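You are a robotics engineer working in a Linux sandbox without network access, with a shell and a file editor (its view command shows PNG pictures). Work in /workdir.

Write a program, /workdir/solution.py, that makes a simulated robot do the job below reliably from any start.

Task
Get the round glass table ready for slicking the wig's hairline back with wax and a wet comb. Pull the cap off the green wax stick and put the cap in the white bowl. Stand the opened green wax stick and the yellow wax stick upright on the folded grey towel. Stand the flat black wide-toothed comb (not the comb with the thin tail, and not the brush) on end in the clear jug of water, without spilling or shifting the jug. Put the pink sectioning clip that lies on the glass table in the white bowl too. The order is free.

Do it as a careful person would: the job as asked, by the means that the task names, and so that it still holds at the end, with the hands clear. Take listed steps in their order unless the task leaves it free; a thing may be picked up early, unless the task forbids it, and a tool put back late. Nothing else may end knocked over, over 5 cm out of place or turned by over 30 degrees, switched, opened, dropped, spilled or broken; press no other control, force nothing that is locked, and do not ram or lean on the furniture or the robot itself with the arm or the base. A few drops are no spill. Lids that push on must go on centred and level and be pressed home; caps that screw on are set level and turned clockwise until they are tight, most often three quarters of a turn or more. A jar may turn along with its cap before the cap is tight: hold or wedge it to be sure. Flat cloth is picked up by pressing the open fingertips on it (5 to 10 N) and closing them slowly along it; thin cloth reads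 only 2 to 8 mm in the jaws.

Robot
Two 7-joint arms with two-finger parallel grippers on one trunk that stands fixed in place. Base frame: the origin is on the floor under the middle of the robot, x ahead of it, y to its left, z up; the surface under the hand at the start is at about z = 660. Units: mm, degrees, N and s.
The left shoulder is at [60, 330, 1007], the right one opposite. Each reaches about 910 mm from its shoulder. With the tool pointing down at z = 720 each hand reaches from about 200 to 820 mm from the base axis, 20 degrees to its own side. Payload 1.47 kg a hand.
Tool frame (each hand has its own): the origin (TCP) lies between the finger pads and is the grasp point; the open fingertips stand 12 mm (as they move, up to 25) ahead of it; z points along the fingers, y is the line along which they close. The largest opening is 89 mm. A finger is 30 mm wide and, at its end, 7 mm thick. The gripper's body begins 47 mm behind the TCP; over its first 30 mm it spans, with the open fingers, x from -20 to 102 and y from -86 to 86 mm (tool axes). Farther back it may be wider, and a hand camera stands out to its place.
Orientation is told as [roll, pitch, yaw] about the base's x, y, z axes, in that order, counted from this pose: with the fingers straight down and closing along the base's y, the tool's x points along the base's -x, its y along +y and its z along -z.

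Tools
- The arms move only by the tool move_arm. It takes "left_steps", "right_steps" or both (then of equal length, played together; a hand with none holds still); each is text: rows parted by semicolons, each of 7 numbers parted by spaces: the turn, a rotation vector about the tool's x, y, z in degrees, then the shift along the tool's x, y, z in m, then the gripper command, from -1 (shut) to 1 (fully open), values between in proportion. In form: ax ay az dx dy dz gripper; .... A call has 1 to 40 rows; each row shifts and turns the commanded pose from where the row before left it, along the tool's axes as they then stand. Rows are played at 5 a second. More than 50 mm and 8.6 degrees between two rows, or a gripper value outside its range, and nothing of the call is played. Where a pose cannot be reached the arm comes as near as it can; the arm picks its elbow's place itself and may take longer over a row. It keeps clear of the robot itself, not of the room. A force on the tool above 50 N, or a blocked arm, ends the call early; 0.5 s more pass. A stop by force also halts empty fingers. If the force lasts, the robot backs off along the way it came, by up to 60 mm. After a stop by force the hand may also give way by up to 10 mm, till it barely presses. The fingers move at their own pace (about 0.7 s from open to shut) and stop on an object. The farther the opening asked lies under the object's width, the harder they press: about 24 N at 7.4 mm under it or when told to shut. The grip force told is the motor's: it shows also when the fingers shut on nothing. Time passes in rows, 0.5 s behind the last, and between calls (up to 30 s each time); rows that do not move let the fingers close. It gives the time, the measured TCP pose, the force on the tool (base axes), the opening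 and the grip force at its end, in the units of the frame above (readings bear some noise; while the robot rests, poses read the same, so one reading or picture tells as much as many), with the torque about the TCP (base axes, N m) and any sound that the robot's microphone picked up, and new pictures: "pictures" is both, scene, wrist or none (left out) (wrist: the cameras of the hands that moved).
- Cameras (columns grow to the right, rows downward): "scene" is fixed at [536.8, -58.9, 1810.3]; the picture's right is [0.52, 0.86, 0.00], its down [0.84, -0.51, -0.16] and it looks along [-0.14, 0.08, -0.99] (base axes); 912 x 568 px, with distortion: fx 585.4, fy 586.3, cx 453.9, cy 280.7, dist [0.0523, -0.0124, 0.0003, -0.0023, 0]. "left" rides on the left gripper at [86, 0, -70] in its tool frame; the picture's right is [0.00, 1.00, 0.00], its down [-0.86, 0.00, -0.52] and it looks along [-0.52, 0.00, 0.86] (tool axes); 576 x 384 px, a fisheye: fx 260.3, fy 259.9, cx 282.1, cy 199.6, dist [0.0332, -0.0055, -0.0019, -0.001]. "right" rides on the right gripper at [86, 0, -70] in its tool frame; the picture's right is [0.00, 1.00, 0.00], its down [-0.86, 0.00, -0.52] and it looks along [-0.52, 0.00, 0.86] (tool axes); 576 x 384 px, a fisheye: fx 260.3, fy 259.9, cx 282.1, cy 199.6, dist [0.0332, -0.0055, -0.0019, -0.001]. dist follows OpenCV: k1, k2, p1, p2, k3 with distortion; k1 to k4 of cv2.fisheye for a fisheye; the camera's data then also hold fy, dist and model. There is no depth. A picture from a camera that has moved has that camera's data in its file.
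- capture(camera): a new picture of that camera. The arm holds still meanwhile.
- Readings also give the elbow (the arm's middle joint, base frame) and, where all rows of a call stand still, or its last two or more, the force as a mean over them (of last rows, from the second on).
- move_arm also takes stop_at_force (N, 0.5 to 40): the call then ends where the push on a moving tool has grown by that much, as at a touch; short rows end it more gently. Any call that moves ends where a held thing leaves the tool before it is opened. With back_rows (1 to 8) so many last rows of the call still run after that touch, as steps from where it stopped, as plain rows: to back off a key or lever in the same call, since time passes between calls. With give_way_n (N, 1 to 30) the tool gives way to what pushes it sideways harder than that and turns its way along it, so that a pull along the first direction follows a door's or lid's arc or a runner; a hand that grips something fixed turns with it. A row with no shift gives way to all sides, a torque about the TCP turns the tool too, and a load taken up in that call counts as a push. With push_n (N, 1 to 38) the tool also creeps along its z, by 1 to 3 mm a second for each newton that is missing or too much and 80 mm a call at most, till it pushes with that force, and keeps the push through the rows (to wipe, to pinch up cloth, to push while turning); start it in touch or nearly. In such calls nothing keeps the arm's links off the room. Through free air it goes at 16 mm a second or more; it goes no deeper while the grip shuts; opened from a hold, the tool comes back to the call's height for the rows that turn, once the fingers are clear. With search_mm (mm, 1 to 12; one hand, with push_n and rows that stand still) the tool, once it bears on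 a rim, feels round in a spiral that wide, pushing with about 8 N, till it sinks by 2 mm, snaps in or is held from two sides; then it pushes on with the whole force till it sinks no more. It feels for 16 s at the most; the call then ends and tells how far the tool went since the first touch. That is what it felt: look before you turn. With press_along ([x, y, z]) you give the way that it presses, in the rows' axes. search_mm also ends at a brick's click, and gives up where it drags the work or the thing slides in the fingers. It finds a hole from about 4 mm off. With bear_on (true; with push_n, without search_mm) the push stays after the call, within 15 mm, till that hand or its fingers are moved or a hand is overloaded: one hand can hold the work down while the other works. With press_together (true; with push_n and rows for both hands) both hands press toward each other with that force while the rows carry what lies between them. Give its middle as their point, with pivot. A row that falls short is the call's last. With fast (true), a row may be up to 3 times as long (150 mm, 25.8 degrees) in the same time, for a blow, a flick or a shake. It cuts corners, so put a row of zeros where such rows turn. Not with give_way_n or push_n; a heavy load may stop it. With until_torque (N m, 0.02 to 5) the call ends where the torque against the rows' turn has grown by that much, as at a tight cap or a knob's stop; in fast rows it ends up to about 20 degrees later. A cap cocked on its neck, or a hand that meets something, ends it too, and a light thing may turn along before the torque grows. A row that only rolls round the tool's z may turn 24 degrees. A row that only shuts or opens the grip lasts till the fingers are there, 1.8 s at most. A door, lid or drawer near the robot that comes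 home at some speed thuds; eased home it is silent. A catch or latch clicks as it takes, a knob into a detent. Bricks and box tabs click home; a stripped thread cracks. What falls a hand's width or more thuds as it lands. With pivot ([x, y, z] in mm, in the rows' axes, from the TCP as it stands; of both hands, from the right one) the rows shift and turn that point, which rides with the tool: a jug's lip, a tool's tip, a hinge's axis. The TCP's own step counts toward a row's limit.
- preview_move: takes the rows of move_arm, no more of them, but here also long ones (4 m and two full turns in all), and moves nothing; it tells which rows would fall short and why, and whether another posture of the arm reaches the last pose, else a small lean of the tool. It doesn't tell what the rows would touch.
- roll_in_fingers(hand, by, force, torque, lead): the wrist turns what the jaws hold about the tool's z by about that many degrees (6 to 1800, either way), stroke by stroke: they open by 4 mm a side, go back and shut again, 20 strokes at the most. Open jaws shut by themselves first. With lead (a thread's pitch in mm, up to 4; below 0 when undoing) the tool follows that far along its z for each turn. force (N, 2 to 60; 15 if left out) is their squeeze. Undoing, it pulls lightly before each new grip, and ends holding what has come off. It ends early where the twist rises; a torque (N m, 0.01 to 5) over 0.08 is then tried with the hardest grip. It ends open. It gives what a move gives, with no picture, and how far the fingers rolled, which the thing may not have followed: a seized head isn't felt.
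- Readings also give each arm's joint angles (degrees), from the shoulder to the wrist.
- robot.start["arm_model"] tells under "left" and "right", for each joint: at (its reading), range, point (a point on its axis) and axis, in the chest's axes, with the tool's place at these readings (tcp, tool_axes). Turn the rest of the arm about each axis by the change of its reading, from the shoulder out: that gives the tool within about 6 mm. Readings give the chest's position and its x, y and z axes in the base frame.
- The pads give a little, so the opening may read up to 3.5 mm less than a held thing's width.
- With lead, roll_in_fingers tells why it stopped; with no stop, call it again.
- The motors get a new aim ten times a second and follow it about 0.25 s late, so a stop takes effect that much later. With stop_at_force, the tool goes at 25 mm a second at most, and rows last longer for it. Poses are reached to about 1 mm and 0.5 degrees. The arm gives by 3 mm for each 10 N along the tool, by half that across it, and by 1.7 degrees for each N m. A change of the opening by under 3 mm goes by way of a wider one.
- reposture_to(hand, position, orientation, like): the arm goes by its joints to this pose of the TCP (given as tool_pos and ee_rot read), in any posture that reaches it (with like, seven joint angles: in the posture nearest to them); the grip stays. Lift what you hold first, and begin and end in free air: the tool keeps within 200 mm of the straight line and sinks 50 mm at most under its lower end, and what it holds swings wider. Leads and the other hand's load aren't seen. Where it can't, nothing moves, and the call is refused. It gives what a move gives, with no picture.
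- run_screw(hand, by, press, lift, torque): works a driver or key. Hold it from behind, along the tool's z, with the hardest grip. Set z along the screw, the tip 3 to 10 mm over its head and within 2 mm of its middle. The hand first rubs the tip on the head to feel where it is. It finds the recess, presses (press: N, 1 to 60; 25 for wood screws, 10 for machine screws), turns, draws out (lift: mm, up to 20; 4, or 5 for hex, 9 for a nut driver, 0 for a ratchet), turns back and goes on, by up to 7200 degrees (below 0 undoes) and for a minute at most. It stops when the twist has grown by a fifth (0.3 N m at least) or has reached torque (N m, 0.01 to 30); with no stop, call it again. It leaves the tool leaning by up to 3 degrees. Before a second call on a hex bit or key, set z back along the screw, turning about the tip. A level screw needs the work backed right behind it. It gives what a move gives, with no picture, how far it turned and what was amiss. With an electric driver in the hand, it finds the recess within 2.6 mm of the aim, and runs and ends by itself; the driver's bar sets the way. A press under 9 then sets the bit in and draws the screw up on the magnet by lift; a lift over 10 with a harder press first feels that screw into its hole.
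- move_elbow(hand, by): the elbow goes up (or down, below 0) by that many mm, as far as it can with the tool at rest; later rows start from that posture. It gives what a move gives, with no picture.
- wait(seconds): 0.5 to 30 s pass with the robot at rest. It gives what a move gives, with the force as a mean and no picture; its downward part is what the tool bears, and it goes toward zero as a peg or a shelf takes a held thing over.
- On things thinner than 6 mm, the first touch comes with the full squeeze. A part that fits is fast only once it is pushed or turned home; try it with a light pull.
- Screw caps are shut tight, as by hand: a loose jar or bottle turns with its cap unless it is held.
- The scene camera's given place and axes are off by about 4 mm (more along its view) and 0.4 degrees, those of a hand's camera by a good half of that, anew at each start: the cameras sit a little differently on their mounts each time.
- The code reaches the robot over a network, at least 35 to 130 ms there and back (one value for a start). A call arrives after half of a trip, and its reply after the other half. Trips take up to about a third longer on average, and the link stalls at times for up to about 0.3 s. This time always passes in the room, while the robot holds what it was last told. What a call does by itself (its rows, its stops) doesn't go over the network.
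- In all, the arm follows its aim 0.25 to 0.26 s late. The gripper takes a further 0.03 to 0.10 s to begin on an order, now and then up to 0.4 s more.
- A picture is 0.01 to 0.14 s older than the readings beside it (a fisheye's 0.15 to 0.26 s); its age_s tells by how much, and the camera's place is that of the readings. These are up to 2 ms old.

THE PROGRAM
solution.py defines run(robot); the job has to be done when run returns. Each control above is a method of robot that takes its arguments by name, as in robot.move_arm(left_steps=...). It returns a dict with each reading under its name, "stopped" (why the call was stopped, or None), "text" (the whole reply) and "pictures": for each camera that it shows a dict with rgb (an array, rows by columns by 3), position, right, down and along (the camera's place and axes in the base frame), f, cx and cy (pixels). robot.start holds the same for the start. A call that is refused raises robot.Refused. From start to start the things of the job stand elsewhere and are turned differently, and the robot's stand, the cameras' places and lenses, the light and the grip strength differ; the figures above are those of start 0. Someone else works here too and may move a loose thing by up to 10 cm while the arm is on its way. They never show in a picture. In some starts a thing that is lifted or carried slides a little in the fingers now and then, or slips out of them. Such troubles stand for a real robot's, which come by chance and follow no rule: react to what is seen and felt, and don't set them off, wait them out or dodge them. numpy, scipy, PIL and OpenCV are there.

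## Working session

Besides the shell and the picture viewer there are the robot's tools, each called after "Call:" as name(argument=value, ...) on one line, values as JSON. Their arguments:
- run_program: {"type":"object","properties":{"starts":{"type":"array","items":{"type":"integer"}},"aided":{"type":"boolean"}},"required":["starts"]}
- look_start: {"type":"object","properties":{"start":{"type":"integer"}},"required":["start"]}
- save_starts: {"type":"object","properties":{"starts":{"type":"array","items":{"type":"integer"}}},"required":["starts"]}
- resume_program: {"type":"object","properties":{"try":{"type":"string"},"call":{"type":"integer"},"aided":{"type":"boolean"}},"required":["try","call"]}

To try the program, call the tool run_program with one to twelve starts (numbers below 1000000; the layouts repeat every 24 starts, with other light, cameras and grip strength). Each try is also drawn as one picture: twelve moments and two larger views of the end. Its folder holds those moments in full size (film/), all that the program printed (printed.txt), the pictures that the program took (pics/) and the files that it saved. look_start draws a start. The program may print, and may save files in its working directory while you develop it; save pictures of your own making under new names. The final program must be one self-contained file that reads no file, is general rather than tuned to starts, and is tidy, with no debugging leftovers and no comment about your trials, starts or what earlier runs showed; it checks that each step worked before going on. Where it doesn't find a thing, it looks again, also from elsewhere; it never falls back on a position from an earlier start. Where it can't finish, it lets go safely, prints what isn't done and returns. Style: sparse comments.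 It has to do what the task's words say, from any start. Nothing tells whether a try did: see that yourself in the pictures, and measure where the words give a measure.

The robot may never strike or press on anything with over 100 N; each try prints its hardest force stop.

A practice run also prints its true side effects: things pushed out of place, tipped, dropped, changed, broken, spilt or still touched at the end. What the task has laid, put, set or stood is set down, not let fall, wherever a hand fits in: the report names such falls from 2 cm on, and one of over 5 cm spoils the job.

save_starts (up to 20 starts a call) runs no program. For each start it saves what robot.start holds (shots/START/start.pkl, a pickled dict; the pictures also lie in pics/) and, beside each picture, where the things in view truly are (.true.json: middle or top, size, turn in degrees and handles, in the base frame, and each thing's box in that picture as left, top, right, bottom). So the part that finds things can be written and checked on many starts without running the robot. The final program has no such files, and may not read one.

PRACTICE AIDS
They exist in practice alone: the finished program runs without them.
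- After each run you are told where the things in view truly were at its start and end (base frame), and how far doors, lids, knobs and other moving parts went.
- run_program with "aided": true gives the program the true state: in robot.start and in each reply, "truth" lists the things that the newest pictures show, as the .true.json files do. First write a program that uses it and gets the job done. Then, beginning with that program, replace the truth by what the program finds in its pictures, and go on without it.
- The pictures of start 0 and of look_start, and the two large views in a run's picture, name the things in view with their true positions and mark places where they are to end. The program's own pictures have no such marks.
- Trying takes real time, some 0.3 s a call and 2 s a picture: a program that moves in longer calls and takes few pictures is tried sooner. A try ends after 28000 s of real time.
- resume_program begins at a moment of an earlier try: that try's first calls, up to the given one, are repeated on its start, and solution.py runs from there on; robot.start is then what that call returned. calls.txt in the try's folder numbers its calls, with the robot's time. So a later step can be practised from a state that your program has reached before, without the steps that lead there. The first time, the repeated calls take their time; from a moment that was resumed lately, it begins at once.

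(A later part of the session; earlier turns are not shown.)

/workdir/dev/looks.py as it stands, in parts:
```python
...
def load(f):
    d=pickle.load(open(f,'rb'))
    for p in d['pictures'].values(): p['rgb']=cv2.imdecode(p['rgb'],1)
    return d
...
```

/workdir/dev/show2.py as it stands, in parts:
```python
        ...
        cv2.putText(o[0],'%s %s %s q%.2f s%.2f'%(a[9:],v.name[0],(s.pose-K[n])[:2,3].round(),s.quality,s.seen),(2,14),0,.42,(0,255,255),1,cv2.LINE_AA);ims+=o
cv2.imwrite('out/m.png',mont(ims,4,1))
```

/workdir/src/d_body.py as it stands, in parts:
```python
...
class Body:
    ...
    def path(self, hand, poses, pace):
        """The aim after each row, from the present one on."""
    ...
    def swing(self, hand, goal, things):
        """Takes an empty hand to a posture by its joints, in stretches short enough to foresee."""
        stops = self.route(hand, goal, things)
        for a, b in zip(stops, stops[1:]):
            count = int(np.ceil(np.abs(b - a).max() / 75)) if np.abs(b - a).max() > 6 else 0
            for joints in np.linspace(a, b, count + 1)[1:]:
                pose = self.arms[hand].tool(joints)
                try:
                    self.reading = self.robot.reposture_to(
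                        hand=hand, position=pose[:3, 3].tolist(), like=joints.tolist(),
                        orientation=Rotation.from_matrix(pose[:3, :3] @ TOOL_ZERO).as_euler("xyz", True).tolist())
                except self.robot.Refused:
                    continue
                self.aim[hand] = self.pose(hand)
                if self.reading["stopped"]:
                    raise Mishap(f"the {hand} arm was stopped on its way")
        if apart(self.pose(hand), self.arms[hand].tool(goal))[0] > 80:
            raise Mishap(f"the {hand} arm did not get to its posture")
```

Call:
run_program(starts=[163,164,165,166,167,168,169,170,171,172,173,174])

```text
start 163: the program ran to its end; ended at 320 s after 214 calls; force stops 0; side effects: none; picture: runs/034_start163/film.png
truly, at the start (base frame, mm): green hair wax stick middle [560.0, -50.0, 718.0], turned 90.0 degrees; tint bowl middle [403.0, -74.0, 689.0], turned -84.0 degrees; folded hand towel middle [508.0, 196.0, 687.0], turned -4.0 degrees; yellow hair wax stick middle [777.0, -127.0, 718.0], turned 68.0 degrees; wide-tooth comb middle [215.0, 213.0, 663.0], turned 60.0 degrees; water jug middle [865.0, 277.0, 717.0], turned -109.0 degrees; sectioning clip middle [671.0, -84.0, 665.0], turned 68.0 degrees; wax stick cap middle [560.0, -50.0, 766.0], turned 90.0 degrees; foam mousse pump middle [401.0, 500.0, 821.0], slid to -0.0 (shut 0.0, open 13.0); green wax stick twist base middle [560.0, -50.0, 666.0], turned to -0.0 degrees (shut 0.0, open 540.0); foam mousse bottle middle [400.0, 500.0, 733.0], turned 90.0 degrees
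truly, at the end (base frame, mm): green hair wax stick middle [455.0, 207.0, 774.0], turned 105.0 degrees; tint bowl middle [405.0, -74.0, 689.0], turned -85.0 degrees; folded hand towel middle [508.0, 196.0, 687.0], turned -4.0 degrees; yellow hair wax stick middle [564.0, 202.0, 774.0], turned 113.0 degrees; wide-tooth comb middle [889.0, 305.0, 754.0], turned -140.0 degrees; water jug middle [865.0, 277.0, 717.0], turned -108.0 degrees; sectioning clip middle [385.0, -80.0, 696.0], turned 149.0 degrees; foam mousse pump middle [401.0, 500.0, 821.0], slid to -0.0 (shut 0.0, open 13.0); foam mousse bottle middle [400.0, 500.0, 733.0], turned 90.0 degrees; yellow stick wax middle [564.0, 202.0, 815.0], slid to 8.0 (shut 0.0, open 8.0); green wax stick twist base middle [455.0, 207.0, 721.0], turned to 1.1 degrees (shut 0.0, open 540.0)
truly, parts that move: foam mousse pump slides from 0 (shut) to 13 (open) mm: -0 at the start, -0 to -0 on the way, -0 at the end; green wax stick twist base turns from 0 (shut) to 540 (open) degrees: -0 at the start, -0 to 1.1 on the way, 1.1 at the end; yellow stick wax slides from 0 (shut) to 8 (open) mm: 8 at the start, 8 to 8 on the way, 8 at the end; pink clip jaw turns from 0 (shut) to 28 (open) degrees: -0 at the start, -0 to 0.8 on the way, -0 at the end; yellow wax stick twist base turns from 0 (shut) to 540 (open) degrees: 540 at the start, 540 to 540 on the way, 540 at the end
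Done.

start 164: the program ran to its end; ended at 341 s after 219 calls; force stops 0; side effects: none; picture: runs/034_start164/film.png
truly, at the start (base frame, mm): green hair wax stick middle [560.0, -100.0, 718.0], turned 90.0 degrees; tint bowl middle [366.0, -87.0, 689.0], turned -3.0 degrees; folded hand towel middle [424.0, 151.0, 687.0], turned -122.0 degrees; yellow hair wax stick middle [777.0, -177.0, 718.0], turned 68.0 degrees; wide-tooth comb middle [219.0, 205.0, 663.0], turned -94.0 degrees; water jug middle [822.0, 230.0, 717.0], turned 108.0 degrees; sectioning clip middle [636.0, 132.0, 665.0], turned 108.0 degrees; wax stick cap middle [560.0, -100.0, 766.0], turned 90.0 degrees; foam mousse pump middle [401.0, 450.0, 821.0], slid to -0.0 (shut 0.0, open 13.0); green wax stick twist base middle [560.0, -100.0, 666.0], turned to -0.0 degrees (shut 0.0, open 540.0); foam mousse bottle middle [400.0, 450.0, 733.0], turned 90.0 degrees; pink clip jaw middle [636.0, 132.0, 672.0], turned to -0.0 degrees (shut 0.0, open 28.0); yellow stick wax middle [777.0, -177.0, 760.0], slid to 8.0 (shut 0.0, open 8.0)
truly, at the end (base frame, mm): green hair wax stick middle [396.0, 108.0, 774.0], turned 105.0 degrees; tint bowl middle [368.0, -89.0, 689.0], turned -2.0 degrees; folded hand towel middle [424.0, 151.0, 687.0], turned -122.0 degrees; yellow hair wax stick middle [455.0, 201.0, 774.0], turned 148.0 degrees; wide-tooth comb middle [852.0, 216.0, 756.0], turned 173.0 degrees; water jug middle [822.0, 230.0, 717.0], turned 108.0 degrees; sectioning clip middle [353.0, -102.0, 695.0], turned -17.0 degrees; foam mousse pump middle [401.0, 450.0, 821.0], slid to -0.0 (shut 0.0, open 13.0); yellow stick wax middle [455.0, 201.0, 815.0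], slid to 8.0 (shut 0.0, open 8.0); foam mousse bottle middle [400.0, 450.0, 733.0], turned 90.0 degrees; yellow wax stick twist base middle [455.0, 201.0, 721.0], turned to 540.0 degrees (shut 0.0, open 540.0)
truly, parts that move: foam mousse pump slides from 0 (shut) to 13 (open) mm: -0 at the start, -0 to -0 on the way, -0 at the end; green wax stick twist base turns from 0 (shut) to 540 (open) degrees: -0 at the start, -0 to 0.2 on the way, 0.2 at the end; pink clip jaw turns from 0 (shut) to 28 (open) degrees: -0 at the start, -0 to -0 on the way, -0 at the end; yellow stick wax slides from 0 (shut) to 8 (open) mm: 8 at the start, 8 to 8 on the way, 8 at the end; yellow wax stick twist base turns from 0 (shut) to 540 (open) degrees: 540 at the start, 540 to 540 on the way, 540 at the end
Done.

start 165: the program ran to its end; ended at 374 s after 235 calls; force stops 0; side effects: none; picture: runs/034_start165/film.png
truly, at the start (base frame, mm): green hair wax stick middle [560.0, -50.0, 718.0], turned 90.0 degrees; tint bowl middle [429.0, -36.0, 689.0], turned -14.0 degrees; folded hand towel middle [486.0, 228.0, 687.0], turned -143.0 degrees; yellow hair wax stick middle [777.0, -128.0, 718.0], turned 68.0 degrees; wide-tooth comb middle [239.0, 118.0, 663.0], turned 67.0 degrees; water jug middle [716.0, 245.0, 717.0], turned 81.0 degrees; sectioning clip middle [571.0, -138.0, 665.0], turned -65.0 degrees; wax stick cap middle [560.0, -50.0, 766.0], turned 90.0 degrees; foam mousse pump middle [401.0, 500.0, 821.0], slid to -0.0 (shut 0.0, open 13.0); pink clip jaw middle [570.0, -137.0, 672.0], turned to -0.0 degrees (shut 0.0, open 28.0); green wax stick twist base middle [560.0, -50.0, 666.0], turned to -0.0 degrees (shut 0.0,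 open 540.0); foam mousse bottle middle [400.0, 500.0, 733.0], turned 90.0 degrees; yellow stick wax middle [777.0, -128.0, 760.0], slid to 8.0 (shut 0.0, open 8.0)
truly, at the end (base frame, mm): green hair wax stick middle [527.0, 264.0, 774.0], turned 108.0 degrees; tint bowl middle [428.0, -35.0, 689.0], turned -9.0 degrees; folded hand towel middle [486.0, 228.0, 687.0], turned -143.0 degrees; yellow hair wax stick middle [439.0, 199.0, 774.0], turned 174.0 degrees; wide-tooth comb middle [703.0, 209.0, 756.0], turned 64.0 degrees; water jug middle [716.0, 245.0, 717.0], turned 81.0 degrees; sectioning clip middle [418.0, -16.0, 696.0], turned -120.0 degrees; foam mousse pump middle [401.0, 500.0, 821.0], slid to -0.0 (shut 0.0, open 13.0); yellow stick wax middle [439.0, 199.0, 815.0], slid to 8.0 (shut 0.0, open 8.0); foam mousse bottle middle [400.0, 500.0, 733.0], turned 90.0 degrees; yellow wax stick twist base middle [439.0, 199.0, 721.0], turned to 540.0 degrees (shut 0.0, open 540.0); green wax stick twist base middle [527.0, 264.0, 721.0], turned to 0.0 degrees (shut 0.0, open 540.0)
truly, parts that move: foam mousse pump slides from 0 (shut) to 13 (open) mm: -0 at the start, -0 to -0 on the way, -0 at the end; pink clip jaw turns from 0 (shut) to 28 (open) degrees: -0 at the start, -0 to -0 on the way, -0 at the end; green wax stick twist base turns from 0 (shut) to 540 (open) degrees: -0 at the start, -0 to 0.3 on the way, 0 at the end; yellow stick wax slides from 0 (shut) to 8 (open) mm: 8 at the start, 8 to 8 on the way, 8 at the end; yellow wax stick twist base turns from 0 (shut) to 540 (open) degrees: 540 at the start, 539.8 to 540 on the way, 540 at the end
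Looking again: the clip is not where it was.
Done.

start 166: the program ran to its end; ended at 336 s after 211 calls; force stops 0; side effects: none; picture: runs/034_start166/film.png
truly, at the start (base frame, mm): green hair wax stick middle [537.0, -113.0, 718.0], turned 45.0 degrees; tint bowl middle [426.0, 20.0, 689.0], turned 55.0 degrees; folded hand towel middle [643.0, 106.0, 687.0], turned 45.0 degrees; yellow hair wax stick middle [636.0, -322.0, 718.0], turned 23.0 degrees; wide-tooth comb middle [460.0, 251.0, 663.0], turned 102.0 degrees; water jug middle [863.0, 21.0, 717.0], turned 97.0 degrees; sectioning clip middle [498.0, -242.0, 665.0], turned -19.0 degrees; wax stick cap middle [537.0, -113.0, 766.0], turned 45.0 degrees; pink clip jaw middle [498.0, -242.0, 672.0], turned to -0.0 degrees (shut 0.0, open 28.0); yellow stick wax middle [636.0, -322.0, 760.0], slid to 8.0 (shut 0.0, open 8.0); green wax stick twist base middle [537.0, -113.0, 666.0], turned to -0.0 degrees (shut 0.0, open 540.0); yellow wax stick twist base middle [636.0, -322.0, 666.0], turned to 540.0 degrees (shut 0.0, open 540.0)
truly, at the end (base frame, mm): green hair wax stick middle [698.0, 157.0, 774.0], turned -60.0 degrees; tint bowl middle [431.0, 19.0, 689.0], turned 56.0 degrees; folded hand towel middle [643.0, 106.0, 687.0], turned 45.0 degrees; yellow hair wax stick middle [603.0, 69.0, 774.0], turned -6.0 degrees; wide-tooth comb middle [838.0, 7.0, 756.0], turned 7.0 degrees; water jug middle [863.0, 21.0, 717.0], turned 97.0 degrees; sectioning clip middle [411.0, 14.0, 696.0], turned 144.0 degrees
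truly, parts that move: pink clip jaw turns from 0 (shut) to 28 (open) degrees: -0 at the start, -0 to -0 on the way, -0 at the end; yellow stick wax slides from 0 (shut) to 8 (open) mm: 8 at the start, 8 to 8 on the way, 8 at the end; green wax stick twist base turns from 0 (shut) to 540 (open) degrees: -0 at the start, -0 to -0 on the way, 0 at the end; yellow wax stick twist base turns from 0 (shut) to 540 (open) degrees: 540 at the start, 539.6 to 540 on the way, 539.6 at the end; foam mousse pump slides from 0 (shut) to 13 (open) mm: -0 at the start, -0 to -0 on the way, -0 at the end
Looking again: the comb is not where it was.
Done.

start 167: the program ran to its end; ended at 361 s after 240 calls; force stops 0; side effects: none; picture: runs/034_start167/film.png
truly, at the start (base frame, mm): green hair wax stick middle [510.0, -50.0, 718.0], turned 90.0 degrees; tint bowl middle [336.0, -69.0, 689.0], turned -102.0 degrees; folded hand towel middle [404.0, 228.0, 687.0], turned 160.0 degrees; yellow hair wax stick middle [727.0, -127.0, 718.0], turned 68.0 degrees; wide-tooth comb middle [201.0, 256.0, 663.0], turned 99.0 degrees; water jug middle [632.0, 159.0, 717.0], turned -93.0 degrees; sectioning clip middle [559.0, -140.0, 665.0], turned 110.0 degrees; wax stick cap middle [510.0, -50.0, 766.0], turned 90.0 degrees; foam mousse pump middle [351.0, 500.0, 821.0], slid to -0.0 (shut 0.0, open 13.0); pink clip jaw middle [559.0, -141.0, 672.0], turned to -0.0 degrees (shut 0.0, open 28.0); green wax stick twist base middle [510.0, -50.0, 666.0], turned to -0.0 degrees (shut 0.0, open 540.0); yellow stick wax middle [727.0, -127.0, 760.0], slid to 8.0 (shut 0.0, open 8.0); foam mousse bottle middle [350.0, 500.0, 733.0], turned 90.0 degrees
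truly, at the end (base frame, mm): green hair wax stick middle [455.0, 214.0, 774.0], turned 45.0 degrees; tint bowl middle [338.0, -70.0, 689.0], turned -101.0 degrees; folded hand towel middle [404.0, 228.0, 687.0], turned 160.0 degrees; yellow hair wax stick middle [349.0, 252.0, 774.0], turned 143.0 degrees; wide-tooth comb middle [657.0, 182.0, 756.0], turned -150.0 degrees; water jug middle [632.0, 159.0, 717.0], turned -93.0 degrees; sectioning clip middle [317.0, -76.0, 696.0], turned 146.0 degrees; foam mousse pump middle [351.0, 500.0, 821.0], slid to -0.0 (shut 0.0, open 13.0); yellow stick wax middle [349.0, 252.0, 815.0], slid to 8.0 (shut 0.0, open 8.0); foam mousse bottle middle [350.0, 500.0, 733.0], turned 90.0 degrees; yellow wax stick twist base middle [349.0, 252.0, 721.0], turned to 539.6 degrees (shut 0.0, open 540.0); green wax stick twist base middle [455.0, 214.0, 721.0], turned to -0.0 degrees (shut 0.0, open 540.0)
truly, parts that move: foam mousse pump slides from 0 (shut) to 13 (open) mm: -0 at the start, -0 to -0 on the way, -0 at the end; pink clip jaw turns from 0 (shut) to 28 (open) degrees: -0 at the start, -0 to 1.1 on the way, -0 at the end; green wax stick twist base turns from 0 (shut) to 540 (open) degrees: -0 at the start, -0 to -0 on the way, -0 at the end; yellow stick wax slides from 0 (shut) to 8 (open) mm: 8 at the start, 8 to 8 on the way, 8 at the end; yellow wax stick twist base turns from 0 (shut) to 540 (open) degrees: 540 at the start, 539.6 to 540 on the way, 539.6 at the end
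Looking again: the fingers missed the comb.
Done.

start 168: the program ran to its end; ended at 293 s after 195 calls; force stops 0; side effects: none; picture: runs/034_start168/film.png
truly, at the start (base frame, mm): green hair wax stick middle [467.0, -113.0, 718.0], turned 45.0 degrees; tint bowl middle [326.0, 6.0, 689.0], turned -144.0 degrees; folded hand towel middle [715.0, 132.0, 687.0], turned 153.0 degrees; yellow hair wax stick middle [565.0, -322.0, 718.0], turned 23.0 degrees; wide-tooth comb middle [483.0, 334.0, 663.0], turned -112.0 degrees; water jug middle [647.0, -135.0, 717.0], turned 179.0 degrees; sectioning clip middle [397.0, -158.0, 665.0], turned 133.0 degrees; wax stick cap middle [467.0, -113.0, 766.0], turned 45.0 degrees; yellow stick wax middle [565.0, -322.0, 760.0], slid to 8.0 (shut 0.0, open 8.0); pink clip jaw middle [397.0, -158.0, 672.0], turned to -0.0 degrees (shut 0.0, open 28.0)
truly, at the end (base frame, mm): green hair wax stick middle [758.0, 110.0, 774.0], turned 120.0 degrees; tint bowl middle [326.0, 6.0, 689.0], turned -144.0 degrees; folded hand towel middle [715.0, 132.0, 687.0], turned 153.0 degrees; yellow hair wax stick middle [662.0, 162.0, 774.0], turned 143.0 degrees; wide-tooth comb middle [682.0, -148.0, 754.0], turned 149.0 degrees; water jug middle [647.0, -135.0, 717.0], turned 179.0 degrees; sectioning clip middle [308.0, 3.0, 695.0], turned -49.0 degrees
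truly, parts that move: yellow stick wax slides from 0 (shut) to 8 (open) mm: 8 at the start, 8 to 8 on the way, 8 at the end; pink clip jaw turns from 0 (shut) to 28 (open) degrees: -0 at the start, -0 to -0 on the way, -0 at the end; foam mousse pump slides from 0 (shut) to 13 (open) mm: -0 at the start, -0 to -0 on the way, -0 at the end; yellow wax stick twist base turns from 0 (shut) to 540 (open) degrees: 540 at the start, 539.9 to 540 on the way, 539.9 at the end; green wax stick twist base turns from 0 (shut) to 540 (open) degrees: -0 at the start, -0 to 0.4 on the way, 0 at the end
Done.

start 169: the program ran to its end; ended at 318 s after 212 calls; force stops 0; side effects: none; picture: runs/034_start169/film.png
truly, at the start (base frame, mm): green hair wax stick middle [361.0, -361.0, 718.0], turned 45.0 degrees; tint bowl middle [242.0, -242.0, 689.0], turned 141.0 degrees; folded hand towel middle [561.0, -118.0, 687.0], turned 129.0 degrees; yellow hair wax stick middle [459.0, -569.0, 718.0], turned 23.0 degrees; wide-tooth comb middle [234.0, -52.0, 663.0], turned -145.0 degrees; water jug middle [674.0, -367.0, 717.0], turned 140.0 degrees; sectioning clip middle [333.0, -503.0, 665.0], turned 38.0 degrees; wax stick cap middle [361.0, -361.0, 766.0], turned 45.0 degrees; yellow stick wax middle [459.0, -569.0, 760.0], slid to 8.0 (shut 0.0, open 8.0); foam mousse pump middle [637.0, 140.0, 821.0], slid to -0.0 (shut 0.0, open 13.0); pink clip jaw middle [333.0, -503.0, 672.0], turned to -0.0 degrees (shut 0.0, open 28.0); yellow wax stick twist base middle [459.0, -569.0, 666.0], turned to 540.0 degrees (shut 0.0, open 540.0); green wax stick twist base middle [361.0, -361.0, 666.0], turned to -0.0 degrees (shut 0.0, open 540.0); foam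 mousse bottle middle [636.0, 141.0, 733.0], turned 45.0 degrees; tail comb middle [608.0, -559.0, 662.0], turned 70.0 degrees
truly, at the end (base frame, mm): green hair wax stick middle [596.0, -161.0, 774.0], turned 88.0 degrees; tint bowl middle [242.0, -242.0, 689.0], turned 141.0 degrees; folded hand towel middle [561.0, -118.0, 687.0], turned 129.0 degrees; yellow hair wax stick middle [523.0, -71.0, 774.0], turned 83.0 degrees; wide-tooth comb middle [680.0, -401.0, 756.0], turned 88.0 degrees; water jug middle [674.0, -367.0, 717.0], turned 140.0 degrees; sectioning clip middle [222.0, -246.0, 695.0], turned -47.0 degrees; pink clip jaw middle [225.0, -247.0, 701.0], turned to -0.0 degrees (shut 0.0, open 28.0); yellow stick wax middle [523.0, -71.0, 815.0], slid to 8.0 (shut 0.0, open 8.0); wax stick cap middle [254.0, -230.0, 681.0], turned 29.0 degrees; foam mousse pump middle [637.0, 140.0, 821.0], slid to -0.0 (shut 0.0, open 13.0)
truly, parts that move: yellow stick wax slides from 0 (shut) to 8 (open) mm: 8 at the start, 8 to 8 on the way, 8 at the end; foam mousse pump slides from 0 (shut) to 13 (open) mm: -0 at the start, -0 to -0 on the way, -0 at the end; pink clip jaw turns from 0 (shut) to 28 (open) degrees: -0 at the start, -0 to -0 on the way, -0 at the end; yellow wax stick twist base turns from 0 (shut) to 540 (open) degrees: 540 at the start, 539.9 to 540 on the way, 539.9 at the end; green wax stick twist base turns from 0 (shut) to 540 (open) degrees: -0 at the start, -0 to 0.3 on the way, 0 at the end
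Done.

start 170: the program ran to its end; ended at 318 s after 216 calls; force stops 0; side effects: none; picture: runs/034_start170/film.png
truly, at the start (base frame, mm): green hair wax stick middle [560.0, -100.0, 718.0], turned 90.0 degrees; tint bowl middle [401.0, -121.0, 689.0], turned 44.0 degrees; folded hand towel middle [503.0, 175.0, 687.0], turned 171.0 degrees; yellow hair wax stick middle [777.0, -177.0, 718.0], turned 68.0 degrees; wide-tooth comb middle [232.0, 64.0, 663.0], turned -72.0 degrees; water jug middle [734.0, 64.0, 717.0], turned 36.0 degrees; sectioning clip middle [660.0, -212.0, 665.0], turned -26.0 degrees; foam mousse pump middle [401.0, 450.0, 821.0], slid to -0.0 (shut 0.0, open 13.0); foam mousse bottle middle [400.0, 450.0, 733.0], turned 90.0 degrees; wax stick cap middle [560.0, -100.0, 766.0], turned 90.0 degrees
truly, at the end (base frame, mm): green hair wax stick middle [562.0, 178.0, 774.0], turned 90.0 degrees; tint bowl middle [401.0, -121.0, 689.0], turned 44.0 degrees; folded hand towel middle [503.0, 175.0, 687.0], turned 171.0 degrees; yellow hair wax stick middle [450.0, 187.0, 774.0], turned 114.0 degrees; wide-tooth comb middle [744.0, 79.0, 756.0], turned -130.0 degrees; water jug middle [734.0, 64.0, 717.0], turned 36.0 degrees; sectioning clip middle [380.0, -125.0, 696.0], turned -50.0 degrees; foam mousse pump middle [401.0, 450.0, 821.0], slid to -0.0 (shut 0.0, open 13.0); yellow stick wax middle [450.0, 187.0, 815.0], slid to 8.0 (shut 0.0, open 8.0); foam mousse bottle middle [400.0, 450.0, 733.0], turned 90.0 degrees; yellow wax stick twist base middle [450.0, 187.0, 721.0], turned to 540.0 degrees (shut 0.0, open 540.0)
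truly, parts that move: foam mousse pump slides from 0 (shut) to 13 (open) mm: -0 at the start, -0 to -0 on the way, -0 at the end; yellow stick wax slides from 0 (shut) to 8 (open) mm: 8 at the start, 8 to 8 on the way, 8 at the end; green wax stick twist base turns from 0 (shut) to 540 (open) degrees: -0 at the start, -0 to 0.2 on the way, 0.1 at the end; pink clip jaw turns from 0 (shut) to 28 (open) degrees: -0 at the start, -0 to -0 on the way, -0 at the end; yellow wax stick twist base turns from 0 (shut) to 540 (open) degrees: 540 at the start, 539.9 to 540 on the way, 540 at the end
Done.

start 171: the program ran to its end; ended at 284 s after 194 calls; force stops 0; side effects: none; picture: runs/034_start171/film.png
truly, at the start (base frame, mm): green hair wax stick middle [510.0, -100.0, 718.0], turned 90.0 degrees; tint bowl middle [390.0, -154.0, 689.0], turned -12.0 degrees; folded hand towel middle [428.0, 162.0, 687.0], turned -96.0 degrees; yellow hair wax stick middle [727.0, -178.0, 718.0], turned 68.0 degrees; wide-tooth comb middle [278.0, 299.0, 663.0], turned -93.0 degrees; water jug middle [625.0, 31.0, 717.0], turned 21.0 degrees; sectioning clip middle [606.0, -109.0, 665.0], turned -17.0 degrees; wax stick cap middle [510.0, -100.0, 766.0], turned 90.0 degrees; foam mousse pump middle [351.0, 450.0, 821.0], slid to -0.0 (shut 0.0, open 13.0); foam mousse bottle middle [350.0, 450.0, 733.0], turned 90.0 degrees
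truly, at the end (base frame, mm): green hair wax stick middle [426.0, 109.0, 774.0], turned 150.0 degrees; tint bowl middle [390.0, -154.0, 689.0], turned -12.0 degrees; folded hand towel middle [428.0, 162.0, 687.0], turned -96.0 degrees; yellow hair wax stick middle [435.0, 218.0, 774.0], turned 128.0 degrees; wide-tooth comb middle [615.0, 54.0, 756.0], turned -88.0 degrees; water jug middle [625.0, 31.0, 717.0], turned 21.0 degrees; sectioning clip middle [393.0, -172.0, 696.0], turned -28.0 degrees; foam mousse pump middle [351.0, 450.0, 821.0], slid to -0.0 (shut 0.0, open 13.0); yellow stick wax middle [435.0, 218.0, 815.0], slid to 8.0 (shut 0.0, open 8.0); foam mousse bottle middle [350.0, 450.0, 733.0], turned 90.0 degrees; pink clip jaw middle [391.0, -170.0, 701.0], turned to -0.0 degrees (shut 0.0, open 28.0)
truly, parts that move: foam mousse pump slides from 0 (shut) to 13 (open) mm: -0 at the start, -0 to -0 on the way, -0 at the end; yellow stick wax slides from 0 (shut) to 8 (open) mm: 8 at the start, 8 to 8 on the way, 8 at the end; pink clip jaw turns from 0 (shut) to 28 (open) degrees: -0 at the start, -0 to -0 on the way, -0 at the end; yellow wax stick twist base turns from 0 (shut) to 540 (open) degrees: 540 at the start, 540 to 540 on the way, 540 at the end; green wax stick twist base turns from 0 (shut) to 540 (open) degrees: -0 at the start, -0 to 0.1 on the way, 0 at the end
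Done.

start 172: the program ran to its end; ended at 274 s after 190 calls; force stops 0; side effects: none; picture: runs/034_start172/film.png
truly, at the start (base frame, mm): green hair wax stick middle [537.0, -113.0, 718.0], turned 45.0 degrees; tint bowl middle [418.0, 11.0, 689.0], turned -76.0 degrees; folded hand towel middle [625.0, 148.0, 687.0], turned 52.0 degrees; yellow hair wax stick middle [636.0, -322.0, 718.0], turned 23.0 degrees; wide-tooth comb middle [601.0, 387.0, 663.0], turned 30.0 degrees; water jug middle [790.0, -22.0, 717.0], turned -128.0 degrees; sectioning clip middle [714.0, -261.0, 665.0], turned -135.0 degrees; wax stick cap middle [537.0, -113.0, 766.0], turned 45.0 degrees; yellow stick wax middle [636.0, -322.0, 760.0], slid to 8.0 (shut 0.0, open 8.0); green wax stick twist base middle [537.0, -113.0, 666.0], turned to -0.0 degrees (shut 0.0, open 540.0); yellow wax stick twist base middle [636.0, -322.0, 666.0], turned to 540.0 degrees (shut 0.0, open 540.0); pink clip jaw middle [714.0, -261.0, 672.0], turned to -0.0 degrees (shut 0.0, open 28.0)
truly, at the end (base frame, mm): green hair wax stick middle [591.0, 110.0, 774.0], turned 90.0 degrees; tint bowl middle [418.0, 10.0, 689.0], turned -76.0 degrees; folded hand towel middle [625.0, 148.0, 687.0], turned 52.0 degrees; yellow hair wax stick middle [663.0, 196.0, 774.0], turned -6.0 degrees; wide-tooth comb middle [815.0, -33.0, 756.0], turned 137.0 degrees; water jug middle [790.0, -22.0, 717.0], turned -128.0 degrees; sectioning clip middle [404.0, -2.0, 695.0], turned -20.0 degrees; yellow stick wax middle [663.0, 196.0, 815.0], slid to 8.0 (shut 0.0, open 8.0)
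truly, parts that move: yellow stick wax slides from 0 (shut) to 8 (open) mm: 8 at the start, 8 to 8 on the way, 8 at the end; green wax stick twist base turns from 0 (shut) to 540 (open) degrees: -0 at the start, -0 to 0.3 on the way, 0.3 at the end; yellow wax stick twist base turns from 0 (shut) to 540 (open) degrees: 540 at the start, 539.7 to 540 on the way, 540 at the end; pink clip jaw turns from 0 (shut) to 28 (open) degrees: -0 at the start, -0 to -0 on the way, -0 at the end; foam mousse pump slides from 0 (shut) to 13 (open) mm: -0 at the start, -0 to -0 on the way, -0 at the end
Done.

start 173: the program ran to its end; ended at 277 s after 190 calls; force stops 0; side effects: none; picture: runs/034_start173/film.png
truly, at the start (base frame, mm): green hair wax stick middle [560.0, 0.0, 718.0], turned 90.0 degrees; tint bowl middle [413.0, 34.0, 689.0], turned 29.0 degrees; folded hand towel middle [517.0, 321.0, 687.0], turned 103.0 degrees; yellow hair wax stick middle [777.0, -77.0, 718.0], turned 68.0 degrees; wide-tooth comb middle [258.0, 392.0, 663.0], turned 112.0 degrees; water jug middle [852.0, 253.0, 717.0], turned 107.0 degrees; sectioning clip middle [720.0, 19.0, 665.0], turned 41.0 degrees; wax stick cap middle [560.0, 0.0, 766.0], turned 90.0 degrees; green wax stick twist base middle [560.0, 0.0, 666.0], turned to -0.0 degrees (shut 0.0, open 540.0); foam mousse pump middle [401.0, 550.0, 821.0], slid to -0.0 (shut 0.0, open 13.0); yellow stick wax middle [777.0, -77.0, 760.0], slid to 8.0 (shut 0.0, open 8.0)
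truly, at the end (base frame, mm): green hair wax stick middle [475.0, 370.0, 774.0], turned 132.0 degrees; tint bowl middle [415.0, 33.0, 689.0], turned 29.0 degrees; folded hand towel middle [517.0, 321.0, 687.0], turned 103.0 degrees; yellow hair wax stick middle [522.0, 269.0, 774.0], turned 141.0 degrees; wide-tooth comb middle [880.0, 253.0, 756.0], turned -156.0 degrees; water jug middle [852.0, 253.0, 717.0], turned 107.0 degrees; sectioning clip middle [409.0, 17.0, 695.0], turned 12.0 degrees; foam mousse pump middle [401.0, 550.0, 821.0], slid to -0.0 (shut 0.0, open 13.0); yellow stick wax middle [522.0, 269.0, 815.0], slid to 8.0 (shut 0.0, open 8.0); green wax stick twist base middle [475.0, 370.0, 721.0], turned to 0.5 degrees (shut 0.0, open 540.0); foam mousse bottle middle [400.0, 550.0, 733.0], turned 90.0 degrees; yellow wax stick twist base middle [522.0, 269.0, 721.0], turned to 540.0 degrees (shut 0.0, open 540.0)
truly, parts that move: green wax stick twist base turns from 0 (shut) to 540 (open) degrees: -0 at the start, -0 to 0.6 on the way, 0.5 at the end; foam mousse pump slides from 0 (shut) to 13 (open) mm: -0 at the start, -0 to -0 on the way, -0 at the end; yellow stick wax slides from 0 (shut) to 8 (open) mm: 8 at the start, 8 to 8 on the way, 8 at the end; pink clip jaw turns from 0 (shut) to 28 (open) degrees: -0 at the start, -0 to -0 on the way, -0 at the end; yellow wax stick twist base turns from 0 (shut) to 540 (open) degrees: 540 at the start, 540 to 540 on the way, 540 at the end
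Done.

start 174: the program ran to its end; ended at 404 s after 249 calls; force stops 0; side effects: none; picture: runs/034_start174/film.png
truly, at the start (base frame, mm): green hair wax stick middle [560.0, 0.0, 718.0], turned 90.0 degrees; tint bowl middle [251.0, 150.0, 689.0], turned -111.0 degrees; folded hand towel middle [521.0, 245.0, 687.0], turned 78.0 degrees; yellow hair wax stick middle [777.0, -77.0, 718.0], turned 68.0 degrees; wide-tooth comb middle [279.0, 357.0, 663.0], turned 19.0 degrees; water jug middle [767.0, 264.0, 717.0], turned -83.0 degrees; sectioning clip middle [669.0, -96.0, 665.0], turned -162.0 degrees; wax stick cap middle [560.0, 0.0, 766.0], turned 90.0 degrees; foam mousse pump middle [401.0, 550.0, 821.0], slid to -0.0 (shut 0.0, open 13.0); green wax stick twist base middle [560.0, 0.0, 666.0], turned to -0.0 degrees (shut 0.0, open 540.0); foam mousse bottle middle [400.0, 550.0, 733.0], turned 90.0 degrees; pink clip jaw middle [670.0, -96.0, 672.0], turned to -0.0 degrees (shut 0.0, open 28.0); yellow stick wax middle [777.0, -77.0, 760.0], slid to 8.0 (shut 0.0, open 8.0)
truly, at the end (base frame, mm): green hair wax stick middle [537.0, 315.0, 774.0], turned -1.0 degrees; tint bowl middle [251.0, 150.0, 689.0], turned -111.0 degrees; folded hand towel middle [521.0, 245.0, 687.0], turned 78.0 degrees; yellow hair wax stick middle [512.0, 188.0, 774.0], turned 101.0 degrees; wide-tooth comb middle [756.0, 249.0, 756.0], turned 66.0 degrees; water jug middle [767.0, 264.0, 717.0], turned -83.0 degrees; sectioning clip middle [248.0, 171.0, 696.0], turned -139.0 degrees; foam mousse pump middle [401.0, 550.0, 821.0], slid to -0.0 (shut 0.0, open 13.0); yellow stick wax middle [512.0, 188.0, 815.0], slid to 8.0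 (shut 0.0, open 8.0); foam mousse bottle middle [400.0, 550.0, 733.0], turned 90.0 degrees; green wax stick twist base middle [537.0, 315.0, 721.0], turned to 1.9 degrees (shut 0.0, open 540.0); yellow wax stick twist base middle [512.0, 188.0, 721.0], turned to 540.0 degrees (shut 0.0, open 540.0)
truly, parts that move: foam mousse pump slides from 0 (shut) to 13 (open) mm: -0 at the start, -0 to -0 on the way, -0 at the end; green wax stick twist base turns from 0 (shut) to 540 (open) degrees: -0 at the start, -0 to 1.9 on the way, 1.9 at the end; pink clip jaw turns from 0 (shut) to 28 (open) degrees: -0 at the start, -0 to -0 on the way, -0 at the end; yellow stick wax slides from 0 (shut) to 8 (open) mm: 8 at the start, 8 to 8 on the way, 8 at the end; yellow wax stick twist base turns from 0 (shut) to 540 (open) degrees: 540 at the start, 539.6 to 540 on the way, 540 at the end
Looking again: the comb was put on the table for another try.
Done.
```

```bash
cd /workdir; cat > dev/ends.py <<'E'
import sys,glob,json,cv2,numpy as np
sys.path.insert(0,'dev');from mont import mont
# usage: ends.py RUNPREFIX "bx,by,tx,ty,jx,jy" ...
ims=[]
for run,spec in zip(sorted(glob.glob('runs/%s_*'%sys.argv[1])),sys.argv[2:]):
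    f=sorted(glob.glob(run+'/pics/*_scene.png'))[-1];c=json.load(open(f[:-4]+'.json'));im=cv2.imread(f)
    A=np.array([c[k] for k in('right','down','along')]);tiles=[]
    for (x,y),z,r in zip(np.array(spec.split(','),float).reshape(3,2),(695,745,745),(42,72,62)):
        p=A@(np.array([x,y,z])-c['position']);u=(float(p[0]/p[2]*c['f']+c['cx']),float(p[1]/p[2]*c['f']+c['cy']))
        tiles.append(cv2.resize(cv2.getRectSubPix(im,(2*r,2*r),u),(150,150),interpolation=cv2.INTER_CUBIC))
    t=(255*(np.hstack(tiles)/255.)**.75).astype(np.uint8);cv2.putText(t,run[-3:],(2,14),0,.5,(0,255,255),1,cv2.LINE_AA);ims.append(t)
cv2.imwrite('out/m.png',np.vstack([np.hstack(ims[i:i+3]) for i in range(0,len(ims),3)]))
E
python dev/ends.py 034 405,-74,508,196,865,277 368,-89,424,151,822,230 428,-35,486,228,716,245 431,19,643,106,863,21 338,-70,404,228,632,159 326,6,715,132,647,-135 242,-242,561,-118,674,-367 401,-121,503,175,734,64 390,-154,428,162,625,31 418,10,625,148,790,-22 415,33,517,321,852,253 251,150,521,245,767,264
```

```text
(no output)
```

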